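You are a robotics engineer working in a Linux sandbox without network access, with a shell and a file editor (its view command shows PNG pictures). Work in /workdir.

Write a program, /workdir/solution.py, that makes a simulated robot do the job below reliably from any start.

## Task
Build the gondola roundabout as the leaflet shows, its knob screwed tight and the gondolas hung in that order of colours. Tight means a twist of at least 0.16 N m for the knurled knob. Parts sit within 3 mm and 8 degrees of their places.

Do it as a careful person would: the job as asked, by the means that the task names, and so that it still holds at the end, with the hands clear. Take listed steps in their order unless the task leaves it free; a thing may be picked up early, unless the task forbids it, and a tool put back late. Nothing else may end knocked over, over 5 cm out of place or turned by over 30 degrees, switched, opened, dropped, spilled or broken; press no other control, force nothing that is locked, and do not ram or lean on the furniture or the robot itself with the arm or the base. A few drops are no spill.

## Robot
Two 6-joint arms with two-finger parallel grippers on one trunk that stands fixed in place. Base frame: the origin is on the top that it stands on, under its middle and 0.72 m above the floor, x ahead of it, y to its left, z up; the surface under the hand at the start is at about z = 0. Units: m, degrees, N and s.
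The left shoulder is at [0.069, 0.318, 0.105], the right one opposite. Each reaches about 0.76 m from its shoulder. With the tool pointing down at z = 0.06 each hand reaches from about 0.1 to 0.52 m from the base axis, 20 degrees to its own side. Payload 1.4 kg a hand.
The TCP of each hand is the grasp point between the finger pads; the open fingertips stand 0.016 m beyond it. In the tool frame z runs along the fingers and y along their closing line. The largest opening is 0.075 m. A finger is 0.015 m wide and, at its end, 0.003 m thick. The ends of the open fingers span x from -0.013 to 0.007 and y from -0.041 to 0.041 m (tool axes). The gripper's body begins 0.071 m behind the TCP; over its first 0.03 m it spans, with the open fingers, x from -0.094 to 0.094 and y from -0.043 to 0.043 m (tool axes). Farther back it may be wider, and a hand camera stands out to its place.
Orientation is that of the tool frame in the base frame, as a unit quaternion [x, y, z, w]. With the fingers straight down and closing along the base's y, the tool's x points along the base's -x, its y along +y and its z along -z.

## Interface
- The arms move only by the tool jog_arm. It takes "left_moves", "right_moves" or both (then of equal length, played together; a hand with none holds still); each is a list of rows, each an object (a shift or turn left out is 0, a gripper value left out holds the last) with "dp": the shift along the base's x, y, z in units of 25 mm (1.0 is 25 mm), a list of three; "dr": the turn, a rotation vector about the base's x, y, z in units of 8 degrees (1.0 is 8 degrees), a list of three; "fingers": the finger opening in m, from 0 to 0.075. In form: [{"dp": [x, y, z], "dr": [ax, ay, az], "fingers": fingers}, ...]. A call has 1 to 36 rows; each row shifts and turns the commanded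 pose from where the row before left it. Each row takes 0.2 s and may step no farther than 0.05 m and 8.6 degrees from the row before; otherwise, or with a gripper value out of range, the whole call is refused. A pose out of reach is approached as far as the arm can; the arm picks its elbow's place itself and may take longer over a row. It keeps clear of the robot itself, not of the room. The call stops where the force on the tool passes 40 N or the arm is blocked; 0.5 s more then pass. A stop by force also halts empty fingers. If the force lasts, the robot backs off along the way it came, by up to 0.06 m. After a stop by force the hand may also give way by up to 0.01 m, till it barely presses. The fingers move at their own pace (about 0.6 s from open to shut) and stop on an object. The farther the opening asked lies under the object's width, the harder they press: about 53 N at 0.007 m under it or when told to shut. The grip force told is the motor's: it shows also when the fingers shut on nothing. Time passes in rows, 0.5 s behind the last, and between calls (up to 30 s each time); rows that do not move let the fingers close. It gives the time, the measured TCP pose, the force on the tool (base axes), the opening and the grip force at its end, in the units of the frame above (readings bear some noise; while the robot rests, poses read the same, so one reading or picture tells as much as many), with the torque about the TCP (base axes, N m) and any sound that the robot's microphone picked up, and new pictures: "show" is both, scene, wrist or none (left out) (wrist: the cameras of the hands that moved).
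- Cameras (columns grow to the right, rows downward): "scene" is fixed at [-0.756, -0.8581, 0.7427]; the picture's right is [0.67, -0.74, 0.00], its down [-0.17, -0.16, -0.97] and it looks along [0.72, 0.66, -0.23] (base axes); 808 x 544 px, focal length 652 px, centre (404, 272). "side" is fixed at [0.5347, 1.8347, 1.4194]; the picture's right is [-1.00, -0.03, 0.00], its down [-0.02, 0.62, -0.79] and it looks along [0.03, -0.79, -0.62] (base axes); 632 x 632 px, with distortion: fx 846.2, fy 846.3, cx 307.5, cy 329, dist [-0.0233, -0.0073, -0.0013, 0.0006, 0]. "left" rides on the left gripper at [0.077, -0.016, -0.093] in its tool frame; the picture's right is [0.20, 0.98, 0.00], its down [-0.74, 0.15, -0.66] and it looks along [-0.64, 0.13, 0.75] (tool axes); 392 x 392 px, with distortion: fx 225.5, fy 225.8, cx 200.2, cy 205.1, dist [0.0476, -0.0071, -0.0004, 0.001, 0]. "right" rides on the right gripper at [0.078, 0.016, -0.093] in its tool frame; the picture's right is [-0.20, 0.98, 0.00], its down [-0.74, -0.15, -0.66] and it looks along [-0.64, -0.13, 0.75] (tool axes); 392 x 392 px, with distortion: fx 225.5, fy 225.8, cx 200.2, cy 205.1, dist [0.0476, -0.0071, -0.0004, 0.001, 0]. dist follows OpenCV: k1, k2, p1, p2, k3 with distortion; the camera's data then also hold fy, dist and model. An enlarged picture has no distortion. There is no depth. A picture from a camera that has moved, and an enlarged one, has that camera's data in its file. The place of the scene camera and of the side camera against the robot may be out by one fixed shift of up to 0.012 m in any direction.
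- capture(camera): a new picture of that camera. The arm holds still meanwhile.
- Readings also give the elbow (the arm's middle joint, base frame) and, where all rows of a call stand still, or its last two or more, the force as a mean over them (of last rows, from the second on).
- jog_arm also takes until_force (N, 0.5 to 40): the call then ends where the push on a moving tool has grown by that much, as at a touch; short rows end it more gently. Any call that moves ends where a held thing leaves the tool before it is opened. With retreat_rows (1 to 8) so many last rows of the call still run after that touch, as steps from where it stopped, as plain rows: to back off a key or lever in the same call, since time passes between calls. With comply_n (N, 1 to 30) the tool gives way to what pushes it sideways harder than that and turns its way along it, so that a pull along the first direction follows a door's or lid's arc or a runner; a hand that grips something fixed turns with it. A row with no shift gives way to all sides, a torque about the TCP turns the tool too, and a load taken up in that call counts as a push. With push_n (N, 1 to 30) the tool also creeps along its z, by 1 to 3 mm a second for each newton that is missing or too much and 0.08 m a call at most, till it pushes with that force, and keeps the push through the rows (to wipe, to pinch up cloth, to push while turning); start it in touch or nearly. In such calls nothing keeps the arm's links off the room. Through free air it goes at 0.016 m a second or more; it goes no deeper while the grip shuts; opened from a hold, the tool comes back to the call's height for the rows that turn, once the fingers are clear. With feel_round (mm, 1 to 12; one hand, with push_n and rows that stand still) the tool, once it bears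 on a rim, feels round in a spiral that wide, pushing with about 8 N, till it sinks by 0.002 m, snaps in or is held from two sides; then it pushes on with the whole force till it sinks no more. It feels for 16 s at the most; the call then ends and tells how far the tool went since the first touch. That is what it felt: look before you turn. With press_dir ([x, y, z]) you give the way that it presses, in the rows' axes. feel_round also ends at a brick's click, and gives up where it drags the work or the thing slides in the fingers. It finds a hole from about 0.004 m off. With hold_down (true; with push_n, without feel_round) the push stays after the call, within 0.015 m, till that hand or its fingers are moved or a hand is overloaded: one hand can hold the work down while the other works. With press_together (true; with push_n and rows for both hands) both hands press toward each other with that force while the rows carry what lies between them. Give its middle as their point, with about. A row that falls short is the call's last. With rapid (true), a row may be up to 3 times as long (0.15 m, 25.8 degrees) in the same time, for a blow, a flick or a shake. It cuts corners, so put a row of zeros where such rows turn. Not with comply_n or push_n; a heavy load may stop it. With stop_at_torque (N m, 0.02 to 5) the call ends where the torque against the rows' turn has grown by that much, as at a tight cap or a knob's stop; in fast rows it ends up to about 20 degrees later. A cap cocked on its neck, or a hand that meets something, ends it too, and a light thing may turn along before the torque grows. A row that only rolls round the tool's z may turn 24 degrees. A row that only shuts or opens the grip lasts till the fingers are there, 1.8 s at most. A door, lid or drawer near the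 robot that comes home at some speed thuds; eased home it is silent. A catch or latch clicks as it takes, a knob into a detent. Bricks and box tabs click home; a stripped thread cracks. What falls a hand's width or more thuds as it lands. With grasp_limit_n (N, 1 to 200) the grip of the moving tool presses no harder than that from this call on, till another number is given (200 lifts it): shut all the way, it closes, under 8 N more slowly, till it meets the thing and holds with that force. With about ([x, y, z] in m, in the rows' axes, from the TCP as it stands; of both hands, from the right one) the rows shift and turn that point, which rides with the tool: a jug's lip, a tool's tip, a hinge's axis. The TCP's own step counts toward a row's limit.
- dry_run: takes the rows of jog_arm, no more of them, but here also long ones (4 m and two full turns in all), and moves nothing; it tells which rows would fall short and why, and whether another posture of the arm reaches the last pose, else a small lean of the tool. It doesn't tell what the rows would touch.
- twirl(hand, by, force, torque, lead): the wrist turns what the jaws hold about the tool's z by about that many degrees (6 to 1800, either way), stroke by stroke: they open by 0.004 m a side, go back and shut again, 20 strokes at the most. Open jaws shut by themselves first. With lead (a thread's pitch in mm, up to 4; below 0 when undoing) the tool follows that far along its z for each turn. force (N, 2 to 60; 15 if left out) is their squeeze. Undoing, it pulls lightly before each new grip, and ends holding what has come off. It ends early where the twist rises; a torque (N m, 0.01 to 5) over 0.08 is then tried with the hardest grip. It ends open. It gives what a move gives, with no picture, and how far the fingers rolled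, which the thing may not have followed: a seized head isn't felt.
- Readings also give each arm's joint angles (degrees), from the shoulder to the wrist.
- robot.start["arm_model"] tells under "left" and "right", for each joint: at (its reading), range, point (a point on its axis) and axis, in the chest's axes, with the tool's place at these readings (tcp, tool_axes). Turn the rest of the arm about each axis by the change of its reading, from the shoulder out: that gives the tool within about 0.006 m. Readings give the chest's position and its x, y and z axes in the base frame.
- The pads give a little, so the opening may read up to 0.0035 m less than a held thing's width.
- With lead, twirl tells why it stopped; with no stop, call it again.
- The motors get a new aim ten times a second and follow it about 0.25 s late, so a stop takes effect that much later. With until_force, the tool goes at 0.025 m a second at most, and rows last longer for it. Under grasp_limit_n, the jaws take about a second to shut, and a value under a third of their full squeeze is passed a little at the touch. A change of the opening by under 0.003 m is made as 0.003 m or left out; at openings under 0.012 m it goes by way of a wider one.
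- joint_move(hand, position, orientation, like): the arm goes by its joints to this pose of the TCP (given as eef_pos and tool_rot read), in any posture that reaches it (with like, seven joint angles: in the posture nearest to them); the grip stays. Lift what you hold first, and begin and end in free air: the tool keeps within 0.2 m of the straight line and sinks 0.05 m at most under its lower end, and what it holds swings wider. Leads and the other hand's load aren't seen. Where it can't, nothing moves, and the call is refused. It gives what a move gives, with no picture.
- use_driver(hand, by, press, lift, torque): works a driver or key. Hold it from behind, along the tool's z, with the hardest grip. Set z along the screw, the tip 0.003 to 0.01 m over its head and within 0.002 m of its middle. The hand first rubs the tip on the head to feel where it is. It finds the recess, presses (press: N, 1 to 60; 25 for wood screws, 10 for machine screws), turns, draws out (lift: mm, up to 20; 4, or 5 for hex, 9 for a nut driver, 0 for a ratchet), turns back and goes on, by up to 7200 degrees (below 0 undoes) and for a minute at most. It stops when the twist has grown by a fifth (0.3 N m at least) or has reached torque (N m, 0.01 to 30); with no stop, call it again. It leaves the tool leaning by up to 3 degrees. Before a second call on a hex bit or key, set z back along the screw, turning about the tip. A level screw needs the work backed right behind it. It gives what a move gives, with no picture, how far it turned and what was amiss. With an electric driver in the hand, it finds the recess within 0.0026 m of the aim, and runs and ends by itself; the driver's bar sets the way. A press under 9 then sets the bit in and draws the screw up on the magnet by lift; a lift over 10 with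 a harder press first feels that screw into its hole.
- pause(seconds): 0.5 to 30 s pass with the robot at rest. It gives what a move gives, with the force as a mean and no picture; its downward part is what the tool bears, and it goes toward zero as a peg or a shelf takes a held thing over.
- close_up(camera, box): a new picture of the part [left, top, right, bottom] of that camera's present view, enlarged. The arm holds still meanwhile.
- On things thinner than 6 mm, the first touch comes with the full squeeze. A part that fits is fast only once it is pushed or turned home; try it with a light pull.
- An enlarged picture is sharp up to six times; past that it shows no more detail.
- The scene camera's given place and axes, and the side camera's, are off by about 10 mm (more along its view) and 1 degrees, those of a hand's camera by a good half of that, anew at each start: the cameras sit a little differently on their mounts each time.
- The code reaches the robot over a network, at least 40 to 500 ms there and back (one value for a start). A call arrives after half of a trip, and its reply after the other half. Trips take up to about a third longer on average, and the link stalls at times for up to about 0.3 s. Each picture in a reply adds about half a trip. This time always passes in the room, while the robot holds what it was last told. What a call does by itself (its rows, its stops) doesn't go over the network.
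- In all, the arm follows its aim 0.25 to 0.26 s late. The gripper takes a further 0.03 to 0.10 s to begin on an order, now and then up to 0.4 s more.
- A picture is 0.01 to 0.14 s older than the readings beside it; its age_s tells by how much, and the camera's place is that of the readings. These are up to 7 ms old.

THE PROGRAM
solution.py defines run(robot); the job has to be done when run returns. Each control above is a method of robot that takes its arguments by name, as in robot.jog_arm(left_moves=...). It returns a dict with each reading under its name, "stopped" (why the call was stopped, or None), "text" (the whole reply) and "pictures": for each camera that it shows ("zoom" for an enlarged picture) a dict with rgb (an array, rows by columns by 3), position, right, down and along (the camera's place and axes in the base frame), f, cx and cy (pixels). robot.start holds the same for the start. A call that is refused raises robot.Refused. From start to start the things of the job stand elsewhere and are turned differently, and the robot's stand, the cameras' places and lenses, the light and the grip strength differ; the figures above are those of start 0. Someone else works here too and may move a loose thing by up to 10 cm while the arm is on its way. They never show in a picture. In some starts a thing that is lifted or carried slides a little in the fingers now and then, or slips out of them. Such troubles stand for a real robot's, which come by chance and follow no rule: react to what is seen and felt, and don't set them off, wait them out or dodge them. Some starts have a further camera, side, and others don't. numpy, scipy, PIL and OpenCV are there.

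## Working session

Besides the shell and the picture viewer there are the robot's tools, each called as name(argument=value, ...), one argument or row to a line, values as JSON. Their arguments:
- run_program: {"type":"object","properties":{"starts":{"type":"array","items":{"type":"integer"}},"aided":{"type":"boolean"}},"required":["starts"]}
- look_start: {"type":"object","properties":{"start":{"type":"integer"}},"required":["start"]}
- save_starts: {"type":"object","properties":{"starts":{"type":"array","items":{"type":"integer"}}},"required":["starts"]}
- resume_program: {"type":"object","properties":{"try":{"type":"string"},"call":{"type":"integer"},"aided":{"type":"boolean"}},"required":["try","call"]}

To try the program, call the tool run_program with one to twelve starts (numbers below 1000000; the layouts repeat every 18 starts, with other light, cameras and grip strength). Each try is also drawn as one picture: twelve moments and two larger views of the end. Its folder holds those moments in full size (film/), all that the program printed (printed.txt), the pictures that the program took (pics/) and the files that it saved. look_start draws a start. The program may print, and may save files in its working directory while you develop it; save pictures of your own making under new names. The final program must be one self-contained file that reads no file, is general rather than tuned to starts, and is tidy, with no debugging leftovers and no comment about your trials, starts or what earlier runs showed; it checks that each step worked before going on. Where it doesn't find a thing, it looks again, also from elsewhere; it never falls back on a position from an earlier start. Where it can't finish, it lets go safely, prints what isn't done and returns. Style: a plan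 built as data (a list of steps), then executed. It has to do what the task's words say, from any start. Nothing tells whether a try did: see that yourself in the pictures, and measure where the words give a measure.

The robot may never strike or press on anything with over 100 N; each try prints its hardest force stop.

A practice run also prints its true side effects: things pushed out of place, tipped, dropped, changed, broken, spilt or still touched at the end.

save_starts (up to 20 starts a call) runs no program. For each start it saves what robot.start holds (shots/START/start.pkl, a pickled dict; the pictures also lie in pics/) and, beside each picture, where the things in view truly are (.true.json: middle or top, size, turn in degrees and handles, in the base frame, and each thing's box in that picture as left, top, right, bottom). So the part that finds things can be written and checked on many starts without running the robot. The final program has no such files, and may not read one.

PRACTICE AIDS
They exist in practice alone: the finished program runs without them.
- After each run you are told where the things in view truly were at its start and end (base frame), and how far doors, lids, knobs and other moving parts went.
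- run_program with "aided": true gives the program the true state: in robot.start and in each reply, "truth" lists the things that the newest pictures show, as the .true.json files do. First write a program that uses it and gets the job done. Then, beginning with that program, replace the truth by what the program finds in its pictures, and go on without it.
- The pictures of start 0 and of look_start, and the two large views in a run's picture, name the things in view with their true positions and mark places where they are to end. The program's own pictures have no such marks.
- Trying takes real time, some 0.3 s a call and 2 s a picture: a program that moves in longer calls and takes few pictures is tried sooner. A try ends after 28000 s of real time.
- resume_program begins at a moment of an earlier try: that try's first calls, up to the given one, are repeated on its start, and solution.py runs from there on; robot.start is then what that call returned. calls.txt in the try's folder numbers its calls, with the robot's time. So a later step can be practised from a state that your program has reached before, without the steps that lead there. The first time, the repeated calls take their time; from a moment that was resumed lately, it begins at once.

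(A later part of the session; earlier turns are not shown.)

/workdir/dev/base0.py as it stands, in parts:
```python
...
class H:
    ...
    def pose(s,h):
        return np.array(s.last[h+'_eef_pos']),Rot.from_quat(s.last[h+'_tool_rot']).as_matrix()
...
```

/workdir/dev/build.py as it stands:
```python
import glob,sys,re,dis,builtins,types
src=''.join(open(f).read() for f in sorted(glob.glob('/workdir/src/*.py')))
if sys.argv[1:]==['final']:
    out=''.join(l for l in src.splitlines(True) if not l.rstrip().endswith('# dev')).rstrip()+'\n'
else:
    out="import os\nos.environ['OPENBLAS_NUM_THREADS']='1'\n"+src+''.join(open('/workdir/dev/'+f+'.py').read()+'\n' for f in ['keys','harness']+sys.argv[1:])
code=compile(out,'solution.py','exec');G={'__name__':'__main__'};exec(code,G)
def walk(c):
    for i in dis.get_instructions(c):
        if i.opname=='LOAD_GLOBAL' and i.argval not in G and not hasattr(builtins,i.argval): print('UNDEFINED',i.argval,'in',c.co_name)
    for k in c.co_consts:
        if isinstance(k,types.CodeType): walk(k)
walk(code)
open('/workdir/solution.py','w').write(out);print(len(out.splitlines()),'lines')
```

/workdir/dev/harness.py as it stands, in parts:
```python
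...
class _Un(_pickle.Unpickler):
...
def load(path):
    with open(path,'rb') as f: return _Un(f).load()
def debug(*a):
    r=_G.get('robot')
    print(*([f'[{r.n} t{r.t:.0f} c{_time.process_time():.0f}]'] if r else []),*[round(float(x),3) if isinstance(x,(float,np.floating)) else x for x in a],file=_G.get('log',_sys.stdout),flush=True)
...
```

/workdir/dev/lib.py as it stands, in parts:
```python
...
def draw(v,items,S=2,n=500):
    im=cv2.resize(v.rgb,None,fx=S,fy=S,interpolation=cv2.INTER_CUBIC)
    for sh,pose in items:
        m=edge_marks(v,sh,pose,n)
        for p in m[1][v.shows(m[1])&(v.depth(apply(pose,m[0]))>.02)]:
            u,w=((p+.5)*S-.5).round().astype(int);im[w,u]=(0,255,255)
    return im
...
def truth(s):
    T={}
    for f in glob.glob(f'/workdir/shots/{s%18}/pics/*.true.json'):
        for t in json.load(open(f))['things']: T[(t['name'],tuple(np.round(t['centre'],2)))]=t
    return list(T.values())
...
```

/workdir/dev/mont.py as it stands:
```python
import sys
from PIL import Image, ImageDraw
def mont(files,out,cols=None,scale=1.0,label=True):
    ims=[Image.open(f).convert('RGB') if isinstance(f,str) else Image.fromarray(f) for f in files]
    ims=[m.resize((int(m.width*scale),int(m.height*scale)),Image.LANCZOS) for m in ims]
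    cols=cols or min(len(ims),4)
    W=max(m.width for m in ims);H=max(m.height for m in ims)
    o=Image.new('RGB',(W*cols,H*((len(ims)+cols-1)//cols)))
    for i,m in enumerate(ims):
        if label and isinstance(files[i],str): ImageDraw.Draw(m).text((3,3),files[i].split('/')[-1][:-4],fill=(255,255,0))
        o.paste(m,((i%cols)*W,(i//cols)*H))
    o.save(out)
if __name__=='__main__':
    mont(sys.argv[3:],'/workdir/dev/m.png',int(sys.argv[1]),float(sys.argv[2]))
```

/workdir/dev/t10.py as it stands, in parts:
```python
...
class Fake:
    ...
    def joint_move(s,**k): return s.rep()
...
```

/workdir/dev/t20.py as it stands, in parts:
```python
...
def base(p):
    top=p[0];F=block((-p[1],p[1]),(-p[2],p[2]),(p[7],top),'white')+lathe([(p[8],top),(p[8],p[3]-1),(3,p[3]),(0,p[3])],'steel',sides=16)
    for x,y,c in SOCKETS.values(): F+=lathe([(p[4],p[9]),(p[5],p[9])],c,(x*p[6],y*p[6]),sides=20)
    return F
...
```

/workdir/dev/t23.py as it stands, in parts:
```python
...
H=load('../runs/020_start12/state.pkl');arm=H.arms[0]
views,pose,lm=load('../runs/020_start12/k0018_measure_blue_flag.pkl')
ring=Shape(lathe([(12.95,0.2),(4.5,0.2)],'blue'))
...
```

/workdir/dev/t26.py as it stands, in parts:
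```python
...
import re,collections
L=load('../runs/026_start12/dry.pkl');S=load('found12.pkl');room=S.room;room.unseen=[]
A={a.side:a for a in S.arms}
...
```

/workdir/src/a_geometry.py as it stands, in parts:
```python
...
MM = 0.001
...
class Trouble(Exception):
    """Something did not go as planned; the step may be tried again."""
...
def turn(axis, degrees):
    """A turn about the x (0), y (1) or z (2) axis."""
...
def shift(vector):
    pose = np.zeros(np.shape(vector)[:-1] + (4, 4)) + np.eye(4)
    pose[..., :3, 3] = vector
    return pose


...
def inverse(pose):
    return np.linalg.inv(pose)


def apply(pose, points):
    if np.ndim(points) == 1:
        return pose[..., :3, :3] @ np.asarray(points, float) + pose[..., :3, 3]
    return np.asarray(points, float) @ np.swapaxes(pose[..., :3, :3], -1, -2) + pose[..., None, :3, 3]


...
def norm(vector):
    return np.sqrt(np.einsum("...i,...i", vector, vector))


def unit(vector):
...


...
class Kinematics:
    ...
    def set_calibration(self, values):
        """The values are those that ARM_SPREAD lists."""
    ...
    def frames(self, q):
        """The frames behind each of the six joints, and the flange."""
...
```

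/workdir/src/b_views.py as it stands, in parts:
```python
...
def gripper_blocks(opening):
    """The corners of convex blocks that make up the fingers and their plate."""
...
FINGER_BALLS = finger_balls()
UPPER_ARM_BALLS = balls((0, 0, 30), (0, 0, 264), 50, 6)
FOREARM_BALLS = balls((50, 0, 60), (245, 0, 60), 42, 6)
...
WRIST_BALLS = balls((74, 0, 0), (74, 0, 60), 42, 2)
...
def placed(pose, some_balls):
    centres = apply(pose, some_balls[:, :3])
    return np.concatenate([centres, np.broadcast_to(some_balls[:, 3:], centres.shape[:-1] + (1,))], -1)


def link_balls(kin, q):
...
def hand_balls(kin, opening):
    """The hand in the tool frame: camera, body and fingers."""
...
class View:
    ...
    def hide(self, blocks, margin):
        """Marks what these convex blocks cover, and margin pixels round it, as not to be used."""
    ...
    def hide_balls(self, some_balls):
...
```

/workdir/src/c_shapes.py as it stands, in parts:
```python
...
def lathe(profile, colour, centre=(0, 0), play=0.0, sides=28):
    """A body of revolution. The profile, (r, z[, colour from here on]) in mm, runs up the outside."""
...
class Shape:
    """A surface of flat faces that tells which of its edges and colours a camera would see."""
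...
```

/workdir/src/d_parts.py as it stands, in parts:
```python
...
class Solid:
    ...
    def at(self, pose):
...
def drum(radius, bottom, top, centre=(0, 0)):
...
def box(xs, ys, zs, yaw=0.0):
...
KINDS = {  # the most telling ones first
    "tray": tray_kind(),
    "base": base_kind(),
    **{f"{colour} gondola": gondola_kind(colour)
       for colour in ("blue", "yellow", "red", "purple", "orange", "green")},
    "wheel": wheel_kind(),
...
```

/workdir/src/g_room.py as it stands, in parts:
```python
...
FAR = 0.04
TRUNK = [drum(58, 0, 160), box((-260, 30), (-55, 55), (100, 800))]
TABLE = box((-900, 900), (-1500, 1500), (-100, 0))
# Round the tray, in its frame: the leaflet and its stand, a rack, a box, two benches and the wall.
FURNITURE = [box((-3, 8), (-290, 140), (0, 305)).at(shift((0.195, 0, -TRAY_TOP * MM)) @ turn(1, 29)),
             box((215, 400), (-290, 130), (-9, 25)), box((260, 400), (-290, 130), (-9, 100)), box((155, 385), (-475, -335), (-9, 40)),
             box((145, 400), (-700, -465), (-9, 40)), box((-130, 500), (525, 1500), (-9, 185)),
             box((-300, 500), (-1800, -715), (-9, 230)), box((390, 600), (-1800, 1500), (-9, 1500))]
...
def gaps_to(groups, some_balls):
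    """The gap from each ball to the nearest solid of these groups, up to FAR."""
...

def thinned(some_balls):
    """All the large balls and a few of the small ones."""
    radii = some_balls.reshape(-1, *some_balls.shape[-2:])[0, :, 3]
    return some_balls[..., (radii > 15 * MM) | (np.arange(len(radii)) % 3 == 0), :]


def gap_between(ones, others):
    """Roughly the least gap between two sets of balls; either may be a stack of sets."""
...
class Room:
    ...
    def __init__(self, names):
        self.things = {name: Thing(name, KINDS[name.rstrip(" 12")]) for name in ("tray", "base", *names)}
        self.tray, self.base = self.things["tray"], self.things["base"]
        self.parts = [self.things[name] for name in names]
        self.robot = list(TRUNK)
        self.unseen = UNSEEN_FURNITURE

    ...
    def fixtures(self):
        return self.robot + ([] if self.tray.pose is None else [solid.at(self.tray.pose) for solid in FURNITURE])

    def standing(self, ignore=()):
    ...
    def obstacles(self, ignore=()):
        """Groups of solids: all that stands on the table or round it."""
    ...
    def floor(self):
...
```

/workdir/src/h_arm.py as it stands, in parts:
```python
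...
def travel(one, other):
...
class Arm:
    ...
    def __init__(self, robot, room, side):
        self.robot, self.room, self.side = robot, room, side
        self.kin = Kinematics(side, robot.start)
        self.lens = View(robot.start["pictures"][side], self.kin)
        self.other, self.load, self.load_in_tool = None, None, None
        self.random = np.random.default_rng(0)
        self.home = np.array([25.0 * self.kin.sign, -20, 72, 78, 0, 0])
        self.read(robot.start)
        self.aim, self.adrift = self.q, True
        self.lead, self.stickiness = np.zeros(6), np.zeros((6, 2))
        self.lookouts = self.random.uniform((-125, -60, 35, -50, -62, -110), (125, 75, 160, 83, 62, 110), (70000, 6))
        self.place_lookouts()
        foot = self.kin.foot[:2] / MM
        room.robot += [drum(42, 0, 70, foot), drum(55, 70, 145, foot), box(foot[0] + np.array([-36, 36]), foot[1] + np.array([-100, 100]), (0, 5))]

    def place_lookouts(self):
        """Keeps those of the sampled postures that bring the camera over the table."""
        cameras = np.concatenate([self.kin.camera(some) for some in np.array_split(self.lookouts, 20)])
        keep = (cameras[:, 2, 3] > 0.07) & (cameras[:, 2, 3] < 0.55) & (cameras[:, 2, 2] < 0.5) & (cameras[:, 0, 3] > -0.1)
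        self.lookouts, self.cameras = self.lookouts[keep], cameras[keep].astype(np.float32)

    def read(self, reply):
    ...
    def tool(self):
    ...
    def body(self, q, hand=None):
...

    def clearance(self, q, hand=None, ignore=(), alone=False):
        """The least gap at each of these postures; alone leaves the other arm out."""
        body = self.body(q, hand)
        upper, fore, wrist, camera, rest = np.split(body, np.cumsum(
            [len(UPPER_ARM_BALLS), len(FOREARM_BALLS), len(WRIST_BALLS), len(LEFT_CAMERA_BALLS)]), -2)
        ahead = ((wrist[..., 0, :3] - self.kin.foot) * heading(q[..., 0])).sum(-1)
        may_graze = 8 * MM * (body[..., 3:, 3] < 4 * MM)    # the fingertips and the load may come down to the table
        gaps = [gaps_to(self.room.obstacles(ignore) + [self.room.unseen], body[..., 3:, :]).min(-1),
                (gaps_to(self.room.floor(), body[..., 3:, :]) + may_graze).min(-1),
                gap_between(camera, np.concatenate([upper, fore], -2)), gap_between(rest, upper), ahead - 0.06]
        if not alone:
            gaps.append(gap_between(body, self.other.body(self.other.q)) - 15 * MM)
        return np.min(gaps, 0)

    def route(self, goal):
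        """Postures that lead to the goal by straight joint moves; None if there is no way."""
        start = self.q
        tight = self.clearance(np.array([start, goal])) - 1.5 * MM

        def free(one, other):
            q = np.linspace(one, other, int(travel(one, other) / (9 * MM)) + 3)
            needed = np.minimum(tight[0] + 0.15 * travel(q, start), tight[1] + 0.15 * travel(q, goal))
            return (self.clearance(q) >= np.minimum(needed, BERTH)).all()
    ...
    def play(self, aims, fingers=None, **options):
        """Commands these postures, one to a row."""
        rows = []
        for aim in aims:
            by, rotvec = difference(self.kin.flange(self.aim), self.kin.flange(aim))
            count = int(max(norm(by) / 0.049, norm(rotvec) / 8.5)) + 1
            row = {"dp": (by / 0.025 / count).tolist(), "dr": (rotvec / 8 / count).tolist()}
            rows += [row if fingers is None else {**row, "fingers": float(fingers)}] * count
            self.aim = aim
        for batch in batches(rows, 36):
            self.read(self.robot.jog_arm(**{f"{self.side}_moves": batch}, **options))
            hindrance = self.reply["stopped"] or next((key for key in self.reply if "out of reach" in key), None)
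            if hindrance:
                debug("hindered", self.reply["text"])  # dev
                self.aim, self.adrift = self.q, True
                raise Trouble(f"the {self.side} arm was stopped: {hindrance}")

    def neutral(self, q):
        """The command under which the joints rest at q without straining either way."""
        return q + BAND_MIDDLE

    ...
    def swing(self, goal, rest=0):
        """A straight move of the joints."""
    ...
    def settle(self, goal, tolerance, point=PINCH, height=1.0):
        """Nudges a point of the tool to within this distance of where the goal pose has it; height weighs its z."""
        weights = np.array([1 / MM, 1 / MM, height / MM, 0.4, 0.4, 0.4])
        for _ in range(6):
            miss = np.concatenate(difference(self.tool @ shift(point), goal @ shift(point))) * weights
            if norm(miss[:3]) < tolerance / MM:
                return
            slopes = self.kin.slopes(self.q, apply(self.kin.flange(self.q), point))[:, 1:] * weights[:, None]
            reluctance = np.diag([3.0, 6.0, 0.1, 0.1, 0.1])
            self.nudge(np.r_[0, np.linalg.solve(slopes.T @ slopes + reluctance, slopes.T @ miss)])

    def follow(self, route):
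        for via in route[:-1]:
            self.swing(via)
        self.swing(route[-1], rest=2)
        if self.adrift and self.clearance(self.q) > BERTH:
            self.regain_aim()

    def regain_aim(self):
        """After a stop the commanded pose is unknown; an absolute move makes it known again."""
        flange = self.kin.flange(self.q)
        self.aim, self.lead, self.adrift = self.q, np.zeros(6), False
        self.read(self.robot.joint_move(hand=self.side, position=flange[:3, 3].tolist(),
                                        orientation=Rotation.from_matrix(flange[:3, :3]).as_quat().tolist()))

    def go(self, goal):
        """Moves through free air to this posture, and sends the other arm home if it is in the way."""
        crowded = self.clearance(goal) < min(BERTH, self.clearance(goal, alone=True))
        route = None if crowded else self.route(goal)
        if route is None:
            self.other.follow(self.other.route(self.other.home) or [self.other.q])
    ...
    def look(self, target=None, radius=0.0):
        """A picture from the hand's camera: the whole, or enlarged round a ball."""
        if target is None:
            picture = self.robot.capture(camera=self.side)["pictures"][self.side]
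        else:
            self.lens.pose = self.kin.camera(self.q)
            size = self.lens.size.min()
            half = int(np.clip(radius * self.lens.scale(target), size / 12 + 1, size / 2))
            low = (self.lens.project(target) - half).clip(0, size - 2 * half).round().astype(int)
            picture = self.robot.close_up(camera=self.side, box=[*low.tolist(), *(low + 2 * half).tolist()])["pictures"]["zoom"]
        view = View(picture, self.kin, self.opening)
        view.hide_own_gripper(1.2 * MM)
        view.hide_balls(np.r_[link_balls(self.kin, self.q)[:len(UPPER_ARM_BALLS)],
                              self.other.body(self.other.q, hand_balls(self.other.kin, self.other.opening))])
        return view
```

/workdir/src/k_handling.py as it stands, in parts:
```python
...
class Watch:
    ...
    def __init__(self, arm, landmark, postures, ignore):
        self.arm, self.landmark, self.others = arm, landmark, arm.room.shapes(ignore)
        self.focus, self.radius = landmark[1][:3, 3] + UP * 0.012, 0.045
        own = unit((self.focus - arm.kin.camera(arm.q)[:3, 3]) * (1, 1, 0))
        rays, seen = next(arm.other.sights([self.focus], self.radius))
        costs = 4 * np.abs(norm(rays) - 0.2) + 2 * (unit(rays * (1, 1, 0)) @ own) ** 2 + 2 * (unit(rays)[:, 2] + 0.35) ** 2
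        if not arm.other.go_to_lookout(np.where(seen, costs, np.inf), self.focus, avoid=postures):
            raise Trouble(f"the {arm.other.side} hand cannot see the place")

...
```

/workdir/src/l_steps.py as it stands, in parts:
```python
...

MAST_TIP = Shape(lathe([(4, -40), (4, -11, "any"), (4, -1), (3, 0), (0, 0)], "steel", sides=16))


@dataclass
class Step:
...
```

```bash
cd /workdir/dev; cat > t29.py <<'EOF'
from lib import *
import re,collections
L=load('../runs/027_start12/dry.pkl');T=collections.defaultdict(collections.Counter);R={}
for c,tag,t in L:
    m=re.search(r'\(row (\d+): ([^;]*);( short by ([\d.]+) m and ([\d.]+))?',t)
    r='ok' if not m else ('early' if int(m[1])<17 else 'late')+m[2][-4:]
    if tag in('home','away'):T[c[:3]+(tag,)][r]+=1
    R.setdefault(id(c[4]),[]).append(m and (m[1],m[4]))
for k in sorted(T):print(*k,dict(T[k]))
for v in R.values():
    if len(v)>3:print(v)
EOF
python t29.py
```

```text
1 knob left away {'early arm': 12}
1 knob left home {'early arm': 3, 'latebody': 8, 'late arm': 1}
1 knob right home {'earlybody': 3, 'latebody': 40, 'ok': 17}
2 knob left away {'early arm': 44}
2 knob left home {'latebody': 35, 'early arm': 7, 'late arm': 2}
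2 knob right home {'latebody': 29, 'earlybody': 26, 'ok': 5}
3 knob right home {'earlybody': 40, 'latebody': 9, 'ok': 11}
4 ring left away {'early arm': 32}
4 ring left home {'ok': 23, 'late arm': 5, 'early arm': 2, 'latebody': 2}
4 ring right home {'ok': 16, 'earlybody': 14, 'latebody': 30}
5 knob left away {'early arm': 3}
5 knob left home {'early arm': 3}
5 knob right home {'latebody': 12, 'earlybody': 38, 'ok': 10}
5 ring left away {'early arm': 4}
5 ring left home {'latebody': 2, 'early arm': 2}
5 ring right home {'latebody': 26, 'earlybody': 13, 'ok': 21}
7 short sleeve left away {'early arm': 20}
7 short sleeve left home {'early arm': 18, 'late arm': 2}
7 short sleeve right home {'ok': 1, 'earlybody': 43, 'latebody': 16}
8 ring left away {'early arm': 23}
8 ring left home {'early arm': 17, 'late arm': 3, 'ok': 3}
8 ring right home {'latebody': 8, 'ok': 16, 'earlybody': 36}
9 ring left away {'early arm': 17, 'ok': 1, 'earlybody': 1}
9 ring left home {'latebody': 2, 'ok': 16, 'earlybody': 1}
9 ring right home {'ok': 42, 'earlybody': 6, 'latebody': 12}
11 knob right home {'latebody': 16, 'earlybody': 27, 'ok': 17}
11 ring right home {'latebody': 43, 'ok': 8, 'earlybody': 9}
12 knob left away {'early arm': 23}
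12 knob left home {'ok': 4, 'early arm': 14, 'late arm': 5}
12 knob right home {'earlybody': 42, 'ok': 13, 'latebody': 5}
15 ring left away {'early arm': 6}
15 ring left home {'late arm': 3, 'early arm': 3}
15 ring right home {'earlybody': 37, 'ok': 14, 'latebody': 9}
17 ring left away {'ok': 5, 'early arm': 7, 'earlybody': 1}
17 ring left home {'ok': 10, 'latebody': 1, 'earlybody': 2}
17 ring right home {'earlybody': 18, 'ok': 3, 'latebody': 10}
[('20', '0.006'), ('20', '0.006'), ('20', '0.006'), ('20', '0.003'), ('12', '0.021')]
[('21', '0.004'), ('21', '0.004'), ('21', '0.004'), ('23', '0.003')]
[('25', '0.003'), ('25', '0.003'), ('25', '0.003'), ('26', '0.006')]
[('26', '0.006'), ('26', '0.006'), ('26', '0.006'), None]
[('25', '0.006'), ('25', '0.006'), ('25', '0.006'), None]
[('20', '0.006'), ('20', '0.006'), ('20', '0.006'), ('22', '0.005'), ('12', '0.017')]
[('26', '0.007'), ('26', '0.007'), ('26', '0.007'), ('26', '0.007')]
[('26', '0.007'), ('26', '0.007'), ('26', '0.007'), None, ('12', '0.014')]
[('20', '0.007'), ('20', '0.007'), ('20', '0.007'), ('20', '0.007')]
[('24', '0.006'), ('24', '0.006'), ('24', '0.006'), None]
[('21', '0.006'), ('21', '0.006'), ('21', '0.006'), None]
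[('21', '0.006'), ('21', '0.006'), ('21', '0.006'), None]
[('21', '0.004'), ('21', '0.004'), ('21', '0.004'), ('21', '0.004')]
[('21', '0.004'), ('21', '0.004'), ('21', '0.004'), None]
[('23', '0.005'), ('23', '0.005'), ('23', '0.005'), None, ('12', '0.011')]
```

```bash
cd /workdir/dev; cat > t30.py <<'EOF'
from lib import *
import re,collections
from scipy.optimize import least_squares
S=load('found12.pkl');A={a.side:a for a in S.arms}
for a in S.arms:a.kin.set_calibration(np.zeros(20))
D=[];ARM=[]
def add(side,path,t,op,tag='home'):
    m=re.search(r'\(row (\d+): ([^;]*);',t)
    if not m:
        if 'every' in t: D.extend((side,q,op,1) for q in path[[-1,-6,-11]]);ARM.extend((side,q,op,1,tag) for q in path[[-1,-6,-11]])
        return
    k=int(m[1])-1
    if 'body' in m[2]: D.extend([(side,path[k],op,-1),(side,path[max(k-2,0)],op,1)])
    elif 'other' in m[2]: ARM.extend([(side,path[k],op,-1,tag),(side,path[max(k-2,0)],op,1,tag)])
for side,q,r in load('../runs/026_start12/dry.pkl'):
    if isinstance(r,str):continue
    a=A[side];mid=np.r_[q[0,0],a.home[1:]];add(side,np.r_[np.linspace(a.home,mid,7)[1:],np.linspace(mid,q[0],10)[1:],q],r['text'],.04)
for c,tag,t in load('../runs/027_start12/dry.pkl'):
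    if tag not in('home','shut','away'):continue
    a=A[c[2]];q=c[4];mid=np.r_[q[0,0],a.home[1:4],q[0,4:]];add(c[2],np.r_[np.linspace(a.home,mid,10)[1:],np.linspace(mid,q[0],7)[1:],q],t,0 if tag=='shut' else .036,tag)
def nominal(side,q,op):
    k=A[side].kin;F=k.frames(q);return np.r_[placed(F[2],FOREARM_BALLS),placed(F[3],WRIST_BALLS),placed(F[6],hand_balls(k,op))],F
if __name__=='__main__':
    y=np.array([d[3] for d in D]);print(len(y),(y<0).sum())
    BF=[nominal(*d[:3]) for d in D];B=np.array([b for b,_ in BF])*1000;R=B[...,3].astype('f');W=B[...,:3].astype('f')
    L1=np.array([apply(inverse(F[0]),b[:,:3]) for b,F in BF]).astype('f')*1000;L2=np.array([apply(inverse(F[1]),b[:,:3]) for b,F in BF]).astype('f')*1000
    FT=W.copy();FT[...,1]=np.abs(FT[...,1])-300;FT[...,0]-=60;FT=np.abs(FT)
    grp=np.repeat(np.arange(7),[6,2,6,1,16,2,len(FINGER_BALLS)*2]);GN=['fore','wrist','stalk','cam','plate','motor','fing']
    def bx(P,c,h):
        o=np.abs(P-np.float32(c))-np.float32(h);return norm(np.maximum(o,0))+np.minimum(o.max(-1),0)
    def cy(P,r,z0,z1):
        o=np.stack([np.hypot(P[...,0],P[...,1])-r,np.abs(P[...,2]-(z0+z1)/2)-(z1-z0)/2],-1);return norm(np.maximum(o,0))+np.minimum(o.max(-1),0)
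    P0=dict(m_fore=0,m_wrist=0,m_stalk=0,m_cam=0,m_plate=5,m_motor=5,m_fing=12,px=36,py=100,pz=20,br=40,bz=65,l1x=15,l1hx=45,l1hy=40,l1top=30,ux=30,uy=35,tr=50,tz=45,pr=28,plean=.3,px0=0)
    names=list(P0);x0=np.array(list(P0.values()),float)
    def G(x):
        p=dict(zip(names,map(float,x)));m=np.float32(x[:7])[grp]+R
        pole=np.hypot(W[...,0]-p['px0']+p['plean']*np.maximum(W[...,2]-90,0),W[...,1])-p['pr']
        g=np.stack([bx(FT,(0,0,0),(p['px'],p['py'],p['pz'])),cy(FT,p['br'],0,p['bz']),bx(L1,(p['l1x'],0,0),(p['l1hx'],p['l1hy'],p['l1top'])),bx(L2,(0,0,132),(p['ux'],p['uy'],132)),cy(W,p['tr'],0,p['tz']),pole])-m
        g[2:4,:,:6]=99
        return g
    sc=np.where(np.array(names)=='plean',.02,1.)
    def res(x):
        g=G(x).min((0,2));return np.r_[np.maximum(1-y*g,0),(x-x0)/sc*.08]
    def jac(x):
        r=res(x);return np.transpose([(res(x+e*sc*.3)-r)/(e@sc*.3) for e in np.eye(len(x))])
    r=least_squares(res,x0,jac,loss='soft_l1',f_scale=1.5,max_nfev=25,x_scale=sc);print(dict(zip(names,r.x.round(2).tolist())))
    g=G(r.x);gm=g.min((0,2));print('ok',np.percentile(gm[y>0],[0,.5,2,5,10]),'bad',np.percentile(gm[y<0],[50,80,90,95,98,100]))
    C=collections.Counter()
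    for i in np.flatnonzero(y<0):
        a,b=np.unravel_index(g[:,i].argmin(),g[:,i].shape);C['plate base l1 upper trunk pole'.split()[a],GN[grp[b]],bool(gm[i]>3)]+=1
    print(sorted(C.items()))
EOF
time timeout 550 python t30.py
```

```text
4331 889
{'m_fore': 0.0, 'm_wrist': 14.95, 'm_stalk': 29.92, 'm_cam': 11.88, 'm_plate': 20.59, 'm_motor': 5.0, 'm_fing': 21.93, 'px': 22.04, 'py': 88.11, 'pz': 42.28, 'br': 37.98, 'bz': 65.0, 'l1x': 7.05, 'l1hx': 37.06, 'l1hy': 5.34, 'l1top': 12.1, 'ux': 9.55, 'uy': 20.22, 'tr': 33.63, 'tz': 39.52, 'pr': 6.61, 'plean': 0.35, 'px0': 7.8}
ok [-10.852  -3.805  -1.325   0.151   1.837] bad [-3.552 -0.246  1.219  2.562  4.019 10.868]
[(('base', 'fing', False), 3), (('l1', 'cam', False), 17), (('l1', 'cam', True), 3), (('l1', 'fing', False), 357), (('l1', 'fing', True), 3), (('l1', 'plate', False), 84), (('l1', 'plate', True), 3), (('l1', 'stalk', False), 2), (('plate', 'cam', False), 9), (('plate', 'fing', False), 235), (('plate', 'fing', True), 15), (('plate', 'stalk', True), 1), (('pole', 'cam', False), 9), (('pole', 'fing', False), 22), (('pole', 'wrist', False), 5), (('trunk', 'cam', False), 2), (('trunk', 'fing', False), 22), (('trunk', 'fing', True), 2), (('upper', 'cam', False), 65), (('upper', 'cam', True), 11), (('upper', 'fing', False), 2), (('upper', 'plate', False), 1), (('upper', 'stalk', False), 14), (('upper', 'stalk', True), 2)]
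real	1m36.615s
user	1m32.944s
sys	0m3.571s
```

```bash
cd /workdir/dev; cat > t31.py <<'EOF'
from t30 import *
out=collections.defaultdict(list)
for side,q,op,y,tag in ARM:
    a=A[side];o=a.other;qo=o.home if tag!='away' else np.array([-120.,-30,72,78,0,0])
    b=a.body(q,hand_balls(a.kin,op));c=o.body(qo,hand_balls(o.kin,op));d=cdist(b[:,:3],c[:,:3])-b[:,3:]-c[:,3];i,j=np.unravel_index(d.argmin(),d.shape)
    g=lambda i:['upper','fore','wrist','cam','hand','fing'][np.searchsorted([6,12,14,21,39],i,'right')]
    out[g(i),g(j)+('0' if j==0 else ''),y].append(d.min()*1000)
for k in sorted(out): print(k,len(out[k]),np.percentile(out[k],[0,10,50,90,100]).round())
EOF
python t31.py
```

```text
('cam', 'upper', -1) 4 [-32. -29. -17.  -1.   3.]
('cam', 'upper', 1) 398 [-17. 116. 307. 440. 456.]
('cam', 'upper0', -1) 1 [-22. -22. -22. -22. -22.]
('cam', 'upper0', 1) 47 [-16.   9. 172. 435. 473.]
('fing', 'fore', 1) 120 [ 57.  93. 121. 128. 139.]
('fing', 'upper', -1) 141 [-26. -13.   3.  13.  19.]
('fing', 'upper', 1) 238 [-14.  46. 168. 353. 448.]
('fing', 'upper0', -1) 23 [-20. -17. -10.  -6.  -3.]
('fing', 'upper0', 1) 143 [-10.   7. 145. 303. 363.]
('fore', 'upper', 1) 118 [ 23. 301. 367. 430. 482.]
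('hand', 'fore', -1) 17 [-20. -14.  -7.   7.   9.]
('hand', 'fore', 1) 3 [100. 100. 101. 104. 105.]
('hand', 'upper', -1) 21 [-32. -25. -17. -11.  -9.]
('hand', 'upper', 1) 51 [-10.  48. 326. 427. 459.]
('hand', 'upper0', -1) 13 [-16. -15.  -5.  10.  15.]
('hand', 'upper0', 1) 52 [  2.  10.  25. 368. 458.]
('upper', 'upper', 1) 648 [312. 390. 462. 520. 528.]
('wrist', 'fore', -1) 21 [-50. -36.  11.  25.  31.]
('wrist', 'fore', 1) 7 [43. 50. 58. 80. 98.]
('wrist', 'upper', -1) 43 [-34. -24.  -6.  15.  40.]
('wrist', 'upper', 1) 930 [-15.  63. 250. 347. 449.]
('wrist', 'upper0', 1) 82 [  6.  77. 291. 396. 430.]
```

```bash
cd /workdir
python - <<'EOF'
p='/workdir/src/g_room.py';s=open(p).read()
s=s.replace('TRUNK = [drum(58, 0, 160), box((-260, 30), (-55, 55), (100, 800))]\n','''TRUNK = [drum(50, 0, 50), drum(32, 50, 160), box((-260, 10), (-32, 32), (100, 800))]
FOOT = [box((-36, 36), (-100, 100), (0, 4)), drum(40, 0, 140)]
# The cores that the robot's own guard keeps the hands away from.
CORES = {"trunk": [drum(34, 0, 40), drum(7, -40, 500).at(shift((0.008, 0, 0.09)) @ turn(1, -19))],
         "foot": box((-22, 22), (-88, 88), (0, 42)), "shoulder": box((-30, 44), (-5, 5), (-12, 12)),
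         "upper arm": box((-10, 10), (-20, 20), (0, 264))}
''')
s=s.replace('''def thinned(''','''def guard_gap(kin, q, hand):
    """How far these postures are from being refused because the hand would meet the robot's body."""
    frames, hand = kin.frames(q), hand[hand[:, 3] > 0]
    guarded = np.concatenate([placed(frames[3], WRIST_BALLS + (0, 0, 0, 15 * MM)),
                              placed(frames[6], np.c_[hand[:, :3], np.minimum(hand[:, 3] + 22 * MM, 37 * MM)])], -2)
    feet = [[CORES["foot"].at(shift(kin.foot * (1, side, 0)))] for side in (-1, 1)]
    return np.min([gaps_to([CORES["trunk"], *feet], guarded),
                   gaps_to([[CORES["shoulder"]]], placed(inverse(frames[0]), guarded)),
                   gaps_to([[CORES["upper arm"]]], placed(inverse(frames[1]), guarded))], (0, -1))


def thinned(''')
open(p,'w').write(s)
p='/workdir/src/b_views.py';s=open(p).read()
s=s.replace('''    centres = apply(pose, some_balls[:, :3])
    return np.concatenate([centres, np.broadcast_to(some_balls[:, 3:], centres.shape[:-1] + (1,))], -1)''','''    centres = apply(pose, some_balls[..., :3])
    return np.concatenate([centres, np.broadcast_to(some_balls[..., 3:], centres.shape[:-1] + (1,))], -1)''')
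open(p,'w').write(s)
p='/workdir/src/g_room.py';s=open(p).read()
s=s.replace('''        self.robot = list(TRUNK)
''','''        self.kins = []
''').replace('''        return self.robot + ([] if self.tray.pose is None else [solid.at(self.tray.pose) for solid in FURNITURE])
''','''        feet = [solid.at(kin.stand @ shift(kin.foot * (1, 1, 0))) for kin in self.kins for solid in FOOT]
        return TRUNK + feet + ([] if self.tray.pose is None else [solid.at(self.tray.pose) for solid in FURNITURE])
''')
open(p,'w').write(s)
p='/workdir/src/h_arm.py';s=open(p).read()
a=s.index('        foot = self.kin.foot[:2] / MM');b=s.index('    def place_lookouts')
s=s[:a]+'        room.kins.append(self.kin)\n\n'+s[b:]
a=s.index('    def clearance(');b=s.index('    def route(')
s=s[:a]+'''    def clearance(self, q, hand=None, ignore=(), alone=False):
        """The least gap at each of these postures; alone takes the other arm to be at home."""
        hand = self.hand() if hand is None else hand
        body = self.body(q, hand)[..., 3:, :]
        may_graze = 8 * MM * (body[..., 3] < 4 * MM)    # the fingertips and the load may come down to the table
        return np.min([gaps_to(self.room.obstacles(ignore) + [self.room.unseen], body).min(-1),
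                       (gaps_to(self.room.floor(), body) + may_graze).min(-1), guard_gap(self.kin, q, hand) + 2 * MM,
                       gap_between(body, self.other.body(self.other.home if alone else self.other.q)) - 15 * MM], 0)

'''+s[b:]
open(p,'w').write(s)
p='/workdir/dev/harness.py';s=open(p).read()
s=s.replace("    with open(path,'rb') as f: return _Un(f).load()\n","    with open(path,'rb') as f: o=_Un(f).load()\n    if hasattr(o,'room'): o.room.kins=[a.kin for a in o.arms]\n    return o\n")
open(p,'w').write(s)
EOF
cd dev; (timeout 500 python t22.py 3 7 12 > o1.txt &  timeout 500 python t22.py 11 17 2 > o2.txt; wait); cat o1.txt o2.txt; python -c "
from lib import *
for s in range(0,18,2):
    S=load(f'found{s}.pkl');print(s,[(a.kin.calibration[:3]*1000).round().tolist() for a in S.arms],(S.room.base.pose[:2,3]*1000-[t for t in truth(s) if 'base' in t['name']][0]['centre'][:2]*np.ones(2)*1000).round())"
```

```text
3 19s bluf l24:2(1) | redf l0:3(2) | fir1 l24:2(1) | fir2 l24:2(1) | houh l42:2(1) | roor l30:3(1) | lons l36:3(1) | shos l42:2(1) | rinr l42:3(2) | whew l48:4(3) | knok r-30:14(2) l36:4(2) | blug l42:2(0) | yelg l36:3(1) | redg l48:2(1) | purg l30:3(1) | orag l36:2(0) | greg l30:2(1)
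7 22s bluf l18:2(1) | redf l24:1(1) | fir1 l36:2(1) | fir2 l24:2(1) | houh l42:1(1) | roor l24:2(1) | lons l36:2(1) | shos r-18:15(5) l42:2(1) | rinr l42:3(2) | whew r18:10(1) l42:2(1) | knok r0:12(1) l36:4(1) | blug lb120:13(1) l72:4(2) | yelg l42:2(1) | redg l48:2(1) | purg l36:2(1) | orag l36:2(0) | greg l60:4(1)
12 18s bluf l18:2(1) | redf l24:1(1) | fir1 l18:2(1) | fir2 l24:2(1) | houh l36:1(1) | roor l30:2(1) | lons l30:2(1) | shos l42:3(1) | rinr l42:3(2) | whew r42:12(1) | knok l42:7(5) | blug l36:2(1) | yelg l36:3(1) | redg l48:2(1) | purg l30:3(1) | orag l36:2(0) | greg l30:2(1)
11 28s bluf l18:2(1) | redf l0:3(1) | fir1 l18:3(1) | fir2 NONE | houh l42:2(1) | roor l30:3(1) | lons l24:3(2) | shos l42:2(1) | rinr r-12:13(2) l36:3(2) | whew r18:10(1) l42:2(1) | knok r-6:13(2) l36:4(2) | blug l36:2(1) | yelg l42:3(1) | redg l48:2(1) | purg l30:3(1) | orag l36:2(0) | greg l36:2(1)
17 22s bluf l12:2(1) | redf l18:2(1) | fir1 l24:2(1) | fir2 l30:3(1) | houh l42:2(1) | roor l42:2(1) | lons l24:2(1) | shos l42:2(1) | rinr l-36:6(4) | whew l42:2(1) | knok l30:4(1) | blug NONE | yelg l48:2(0) | redg l42:2(1) | purg l36:2(1) | orag l30:2(1) | greg l36:2(1)
2 41s bluf l24:1(1) | redf l30:1(1) | fir1 l30:3(2) | fir2 l18:2(1) | houh l42:1(1) | roor l36:2(1) | lons l30:2(1) | shos r-102:13(2) l90:3(2) | rinr l48:5(3) | whew r18:10(1) l42:2(1) | knok r0:13(2) l42:4(1) | blug lb114:15(1) l72:7(5) | yelg l42:2(1) | redg l54:2(0) | purg NONE | orag l36:2(1) | greg l54:4(1)
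0 [[-0.0, -2.0, 0.0], [0.0, 2.0, 0.0]] [-1.  2.]
2 [[2.0, -1.0, -1.0], [-3.0, 1.0, 0.0]] [-3.  5.]
4 [[-6.0, 0.0, -1.0], [6.0, -0.0, -4.0]] [ 5. -3.]
6 [[-4.0, 1.0, 2.0], [4.0, -1.0, -1.0]] [ 8. -5.]
8 [[8.0, 2.0, -2.0], [-8.0, -3.0, 3.0]] [2. 1.]
10 [[2.0, 0.0, -0.0], [-2.0, -0.0, 0.0]] [2. 3.]
12 [[3.0, 2.0, -2.0], [-3.0, -2.0, 1.0]] [4. 2.]
14 [[-5.0, 1.0, -3.0], [4.0, -1.0, -3.0]] [-5. -3.]
16 [[1.0, 2.0, -5.0], [-1.0, -2.0, -4.0]] [-18.   4.]
```

```bash
cd /workdir; python - <<'EOF'
p='/workdir/src/h_arm.py';s=open(p).read()
a=s.index('            hindrance = self.reply["stopped"]');b=s.index('    def neutral(')
s=s[:a]+'''            hindrance = self.reply["stopped"] or next((key for key in self.reply if "out of reach" in key), None)
            if hindrance:
                debug("hindered", self.reply["stopped"], self.reply.get(hindrance), travel(self.q, self.aim))  # dev
                short, self.aim, self.lead, self.adrift = travel(self.q, self.aim), self.q, np.zeros(6), True
                if self.reply["stopped"] or short > 0.02:
                    raise Trouble(f"the {self.side} arm was stopped: {hindrance}")
                return

'''+s[b:]
open(p,'w').write(s)
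EOF
python dev/build.py x8
```

```text
UNDEFINED KN in F
2025 lines
```

resume_program(
  try="023_start12",
  call=392,
)

```text
start 12: the program ran to its end; ended at 1089 s after 76 calls; force stops 0; side effects: lift knob is still touched; picture: runs/028_start12/film.png
truly, at the start (base frame, m): roundabout base middle [0.31, 0.145, 0.098], turned -90.0 degrees; toy fir middle [0.444, 0.513, 0.044], turned -42.0 degrees; toy fir middle [0.457, 0.295, 0.044], turned 53.0 degrees; red slalom flag middle [0.415, 0.364, 0.041], turned -90.0 degrees; blue slalom flag middle [0.415, 0.296, 0.041], turned -90.0 degrees; station house middle [0.202, 0.514, 0.024], turned 62.0 degrees; station roof middle [0.23, 0.39, 0.02], turned -90.0 degrees; long mast sleeve middle [0.23, 0.305, 0.027], turned -90.0 degrees; short mast sleeve middle [0.226, -0.288, 0.021], turned 174.0 degrees; lift wheel middle [0.277, -0.434, 0.021], turned -137.0 degrees; red gondola middle [0.315, 0.313, 0.046], turned 24.0 degrees; yellow gondola middle [0.305, -0.18, 0.046], turned -90.0 degrees; blue gondola middle [0.338, 0.491, 0.046], turned 42.0 degrees; green gondola middle [0.282, -0.131, 0.046], turned 89.0 degrees; orange gondola middle [0.308, 0.43, 0.046], turned 111.0 degrees; purple gondola middle [0.374, 0.288, 0.046], turned -151.0 degrees
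truly, at the end (base frame, m): roundabout base middle [0.311, 0.145, 0.098], turned -90.0 degrees; toy fir middle [0.388, 0.067, 0.054], turned -106.0 degrees; toy fir middle [0.457, 0.295, 0.044], turned 53.0 degrees; red slalom flag middle [0.415, 0.364, 0.041], turned -90.0 degrees; blue slalom flag middle [0.233, 0.066, 0.051], turned -90.0 degrees; station house middle [0.31, 0.145, 0.046], turned -29.0 degrees; station roof middle [0.311, 0.145, 0.072], turned -175.0 degrees; long mast sleeve middle [0.311, 0.145, 0.101], turned -161.0 degrees; short mast sleeve middle [0.311, 0.145, 0.131], turned -136.0 degrees; bearing ring middle [0.311, 0.145, 0.147], turned -156.0 degrees; lift wheel middle [0.311, 0.145, 0.164], turned -60.0 degrees; red gondola middle [0.315, 0.313, 0.046], turned 24.0 degrees; yellow gondola middle [0.305, -0.18, 0.046], turned -90.0 degrees; blue gondola middle [0.338, 0.491, 0.046], turned 41.0 degrees; green gondola middle [0.282, -0.131, 0.046], turned 89.0 degrees; orange gondola middle [0.308, 0.43, 0.046], turned 110.0 degrees
```

```bash
cd /workdir; cat runs/028_start12/log.txt | cut -c1-170
```

```text
[392 t0 c2] carry knob left grip 0 tilt 42 cost 7.058 4.816 goal
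[397 t963 c2] sight knob 0.83 0.847 0.974 1.067 [-0.45, 0.77, -0.49] mm [0.17, -0.33, 0.0] deg
[398 t967 c2] down [-0.24, 2.21, 0.34] mm [0.23, -0.18, 0.13] deg
[400 t970 c2] hindered None row 1 (row 1: the arm would meet the robot's body; short by 0.007 m and 1.0 degrees) 0.002
[400 t970 c2] settled [0.14, 0.57, 0.44] mm [-0.39, 0.08, 0.08] deg
[401 t970 c2] sight knob 0.647 0.67 0.954 1.347 [-1.61, -0.0, 0.52] mm [0.48, 0.03, 0.0] deg
[402 t972 c2] gripped 0.029 0.03 50.1 [-0.6, 0.63, 0.23] mm [-0.39, 0.36, 0.02] deg
[407 t987 c3] measure 0.779 0.784 0.152 [-2.19, -0.28, 1.37] mm [-1.18, -2.7, 0.07] deg [[1.1, -1.1, 0.6], [-0.7, -1.4, -0.5]]
[407 t987 c3]   miss [-5.7, -0.57, -2.29] mm [-2.72, -2.16, -0.8] deg
[416 t1001 c3] measure 0.299 0.331 0.105 [1.67, 2.02, 0.83] mm [4.3, -2.87, 1.7] deg [[0.1, 0.7, 0.8], [0.5, 1.2, 0.6]]
[416 t1001 c3]   miss [1.73, 0.21, -6.24] mm [-5.85, -18.65, -1.13] deg
[425 t1015 c4] measure 0.32 0.385 0.11 [0.56, 0.48, -0.23] mm [0.8, 0.25, 0.17] deg [[-0.1, 0.0, -0.1], [0.2, 0.4, -0.2]]
[425 t1015 c4]   miss [2.35, -0.31, -7.49] mm [-8.44, -15.5, -0.88] deg
[434 t1030 c4] measure 0.365 0.42 0.094 [0.71, 0.42, 0.35] mm [-2.32, -0.15, -0.72] deg [[0.2, 0.2, 0.4], [0.0, 0.2, 0.2]]
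[434 t1030 c4]   miss [3.84, -0.55, -7.0] mm [-11.5, -17.51, -2.36] deg
[443 t1045 c5] measure 0.396 0.479 0.094 [-0.21, -0.44, -0.24] mm [-2.16, -1.42, -0.4] deg [[0.1, -0.3, -0.1], [-0.0, -0.0, 0.1]]
[443 t1045 c5]   miss [3.88, -1.17, -7.32] mm [-11.89, -18.69, -2.03] deg
[452 t1059 c5] measure 0.345 0.445 0.093 [1.6, 1.49, 0.59] mm [-2.81, -4.81, 0.11] deg [[0.2, 0.3, 0.6], [0.4, 0.9, -0.1]]
[452 t1059 c5]   miss [4.92, -0.54, -6.95] mm [-12.27, -20.95, -1.89] deg
[461 t1074 c5] measure 0.312 0.368 0.082 [-0.78, 0.49, -0.4] mm [1.87, 0.76, 0.41] deg [[-0.0, -0.1, -0.1], [-0.1, -0.2, 0.0]]
[461 t1074 c5]   miss [4.13, 0.72, -7.16] mm [-7.78, -15.57, -1.28] deg
[468 t1089 c5] Traceback (most recent call last):
  File "solution.py", line 2016, in run
    line_up(W,arm,goal.pose,mouth)
    ~~~~~~~^^^^^^^^^^^^^^^^^^^^^^^
  File "solution.py", line 1946, in line_up
    raise Trouble(f"the {arm.load.name} could not be lined up")
<run_path>.Trouble: the knob could not be lined up
```

```bash
cd /workdir/dev; sed -n '400,408p' ../runs/028_start12/calls.txt; cat > t24.py <<'EOF'
from lib import *
run=sys.argv[1];ims=[]
for k in sys.argv[2:]:
    f=glob.glob(f'../runs/{run}/k{int(k):04d}_measure*')[0];name=f.split('measure_')[1][:-4].replace('_',' ');shape=KINDS[name.rstrip(' 12')].shape
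    views,pose,landmark=load(f)
    ims+=[draw(v,[(shape,pose),landmark],1,200) for v in views]
mont(ims,'m.png',4)
EOF
python t24.py 028_start12 407 416
```

```text
400 969.5 s jog_arm
401 970.0 s close_up
402 971.7 s jog_arm
403 974.5 s jog_arm
404 980.6 s jog_arm
405 987.4 s jog_arm
406 987.9 s close_up
407 988.6 s close_up
408 991.3 s jog_arm
```

View /workdir/dev/m.png

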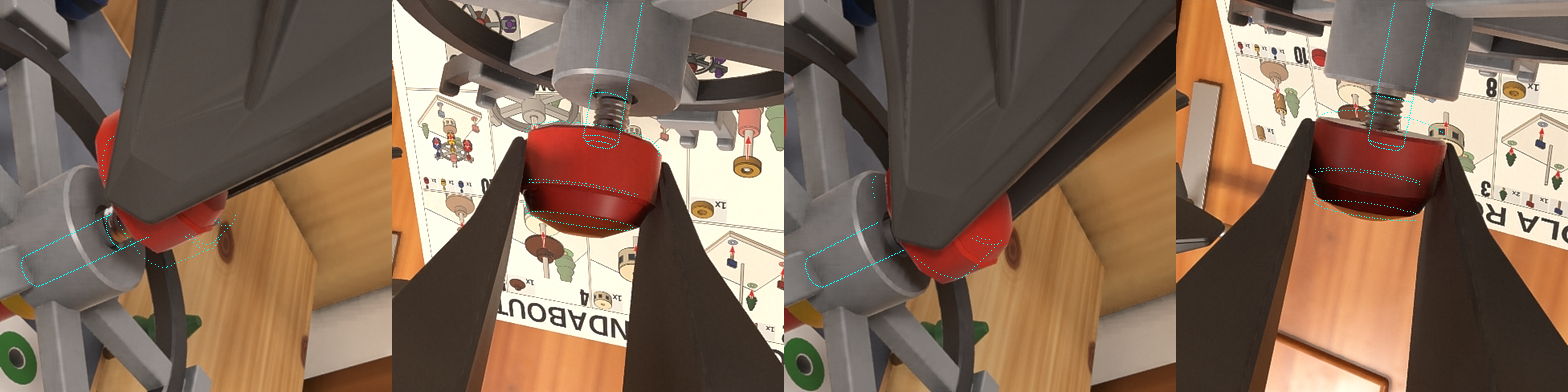

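```bash
cd /workdir
python - <<'EOF'
p='/workdir/src/h_arm.py';s=open(p).read()
s=s.replace('''                short, self.aim, self.lead, self.adrift = travel(self.q, self.aim), self.q, np.zeros(6), True
                if self.reply["stopped"] or short > 0.02:
''','''                stopped = self.reply["stopped"] or travel(self.q, self.aim) > 0.02
                self.regain_aim()
                if stopped:
''')
a=s.index('    def follow(');b=s.index('    def go(')
s=s[:a]+'''    def follow(self, route):
        for via in route:
            if self.adrift:
                self.regain_aim()
            self.swing(via, rest=2 * (via is route[-1]))

    def regain_aim(self):
        """After a stop the commanded pose is unknown; an absolute move makes it known again."""
        flange = self.kin.flange(self.q)
        self.aim, self.lead, self.adrift = self.q, np.zeros(6), False
        try:
            self.read(self.robot.joint_move(hand=self.side, position=flange[:3, 3].tolist(),
                                            orientation=Rotation.from_matrix(flange[:3, :3]).as_quat().tolist(),
                                            like=list(self.reply[f"{self.side}_joint angles"])))
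        except self.robot.Refused:
            self.adrift = True
        debug("regain", self.side, self.adrift, self.q - self.aim)  # dev

'''+s[b:]
s=s.replace('''            if norm(miss[:3]) < tolerance / MM:
''','''            if norm(miss[:3]) < tolerance / MM or self.adrift or guard_gap(self.kin, self.q, self.hand()) < 0.012:
''')
s=s.replace('''        view.hide_balls(np.r_[link_balls(self.kin, self.q)[:len(UPPER_ARM_BALLS)],
                              self.other.body(self.other.q, hand_balls(self.other.kin, self.other.opening))])
''','''        other = self.other
        view.hide([apply(other.tool, block) for block in gripper_blocks(other.opening)],
                  2 * MM * view.focal[0] / norm(other.tool[:3, 3] - view.pose[:3, 3]))
        view.hide_balls(np.r_[link_balls(self.kin, self.q)[:len(UPPER_ARM_BALLS)],
                              other.body(other.q, hand_balls(other.kin, 0)[:-2 * len(FINGER_BALLS)])])
''')
open(p,'w').write(s)
p='/workdir/src/k_handling.py';s=open(p).read()
s=s.replace("2 * (unit(rays * (1, 1, 0)) @ own) ** 2 + 2 * (unit(rays)[:, 2] + 0.35) ** 2","2 * (unit(rays * (1, 1, 0)) @ own + 0.25) ** 2 + 3 * (unit(rays)[:, 2] + 0.2) ** 2")
open(p,'w').write(s)
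p='/workdir/src/l_steps.py';s=open(p).read()
a=s.index('MAST_TIP =');b=s.index('@dataclass')
s=s[:a]+'''def mast_tip(length):
    return Shape(lathe([(4, -length), (4, -11, "any"), (4, -1), (3, 0), (0, 0)], "steel", sides=16))


'''+s[b:]
open(p,'w').write(s)
EOF
sed -i 's/MAST_TIP/mast_tip(12.5)/' dev/x8.py; python dev/build.py x8
```

```text
UNDEFINED KN in F
2034 lines
```

resume_program(
  try="023_start12",
  call=392,
)

```text
start 12: the program ran to its end; ended at 1017 s after 35 calls; force stops 0; side effects: lift knob is still touched; picture: runs/029_start12/film.png
truly, at the start (base frame, m): roundabout base middle [0.31, 0.145, 0.098], turned -90.0 degrees; toy fir middle [0.444, 0.513, 0.044], turned -42.0 degrees; toy fir middle [0.457, 0.295, 0.044], turned 53.0 degrees; red slalom flag middle [0.415, 0.364, 0.041], turned -90.0 degrees; blue slalom flag middle [0.415, 0.296, 0.041], turned -90.0 degrees; station house middle [0.202, 0.514, 0.024], turned 62.0 degrees; station roof middle [0.23, 0.39, 0.02], turned -90.0 degrees; long mast sleeve middle [0.23, 0.305, 0.027], turned -90.0 degrees; short mast sleeve middle [0.226, -0.288, 0.021], turned 174.0 degrees; lift wheel middle [0.277, -0.434, 0.021], turned -137.0 degrees; red gondola middle [0.315, 0.313, 0.046], turned 24.0 degrees; yellow gondola middle [0.305, -0.18, 0.046], turned -90.0 degrees; blue gondola middle [0.338, 0.491, 0.046], turned 42.0 degrees; green gondola middle [0.282, -0.131, 0.046], turned 89.0 degrees; orange gondola middle [0.308, 0.43, 0.046], turned 111.0 degrees; purple gondola middle [0.374, 0.288, 0.046], turned -151.0 degrees
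truly, at the end (base frame, m): roundabout base middle [0.31, 0.145, 0.098], turned -90.0 degrees; toy fir middle [0.457, 0.295, 0.044], turned 53.0 degrees; red slalom flag middle [0.415, 0.364, 0.041], turned -90.0 degrees; blue slalom flag middle [0.232, 0.067, 0.051], turned -90.0 degrees; station house middle [0.31, 0.145, 0.046], turned -30.0 degrees; station roof middle [0.31, 0.145, 0.072], turned -176.0 degrees; long mast sleeve middle [0.31, 0.145, 0.101], turned -164.0 degrees; short mast sleeve middle [0.31, 0.145, 0.131], turned -140.0 degrees; bearing ring middle [0.31, 0.145, 0.147], turned -161.0 degrees; lift wheel middle [0.31, 0.145, 0.164], turned -60.0 degrees; red gondola middle [0.315, 0.313, 0.046], turned 24.0 degrees; yellow gondola middle [0.305, -0.18, 0.046], turned -90.0 degrees; blue gondola middle [0.338, 0.491, 0.046], turned 41.0 degrees; green gondola middle [0.282, -0.131, 0.046], turned 89.0 degrees; orange gondola middle [0.308, 0.43, 0.046], turned 110.0 degrees; purple gondola middle [0.374, 0.288, 0.046], turned -151.0 degrees
```

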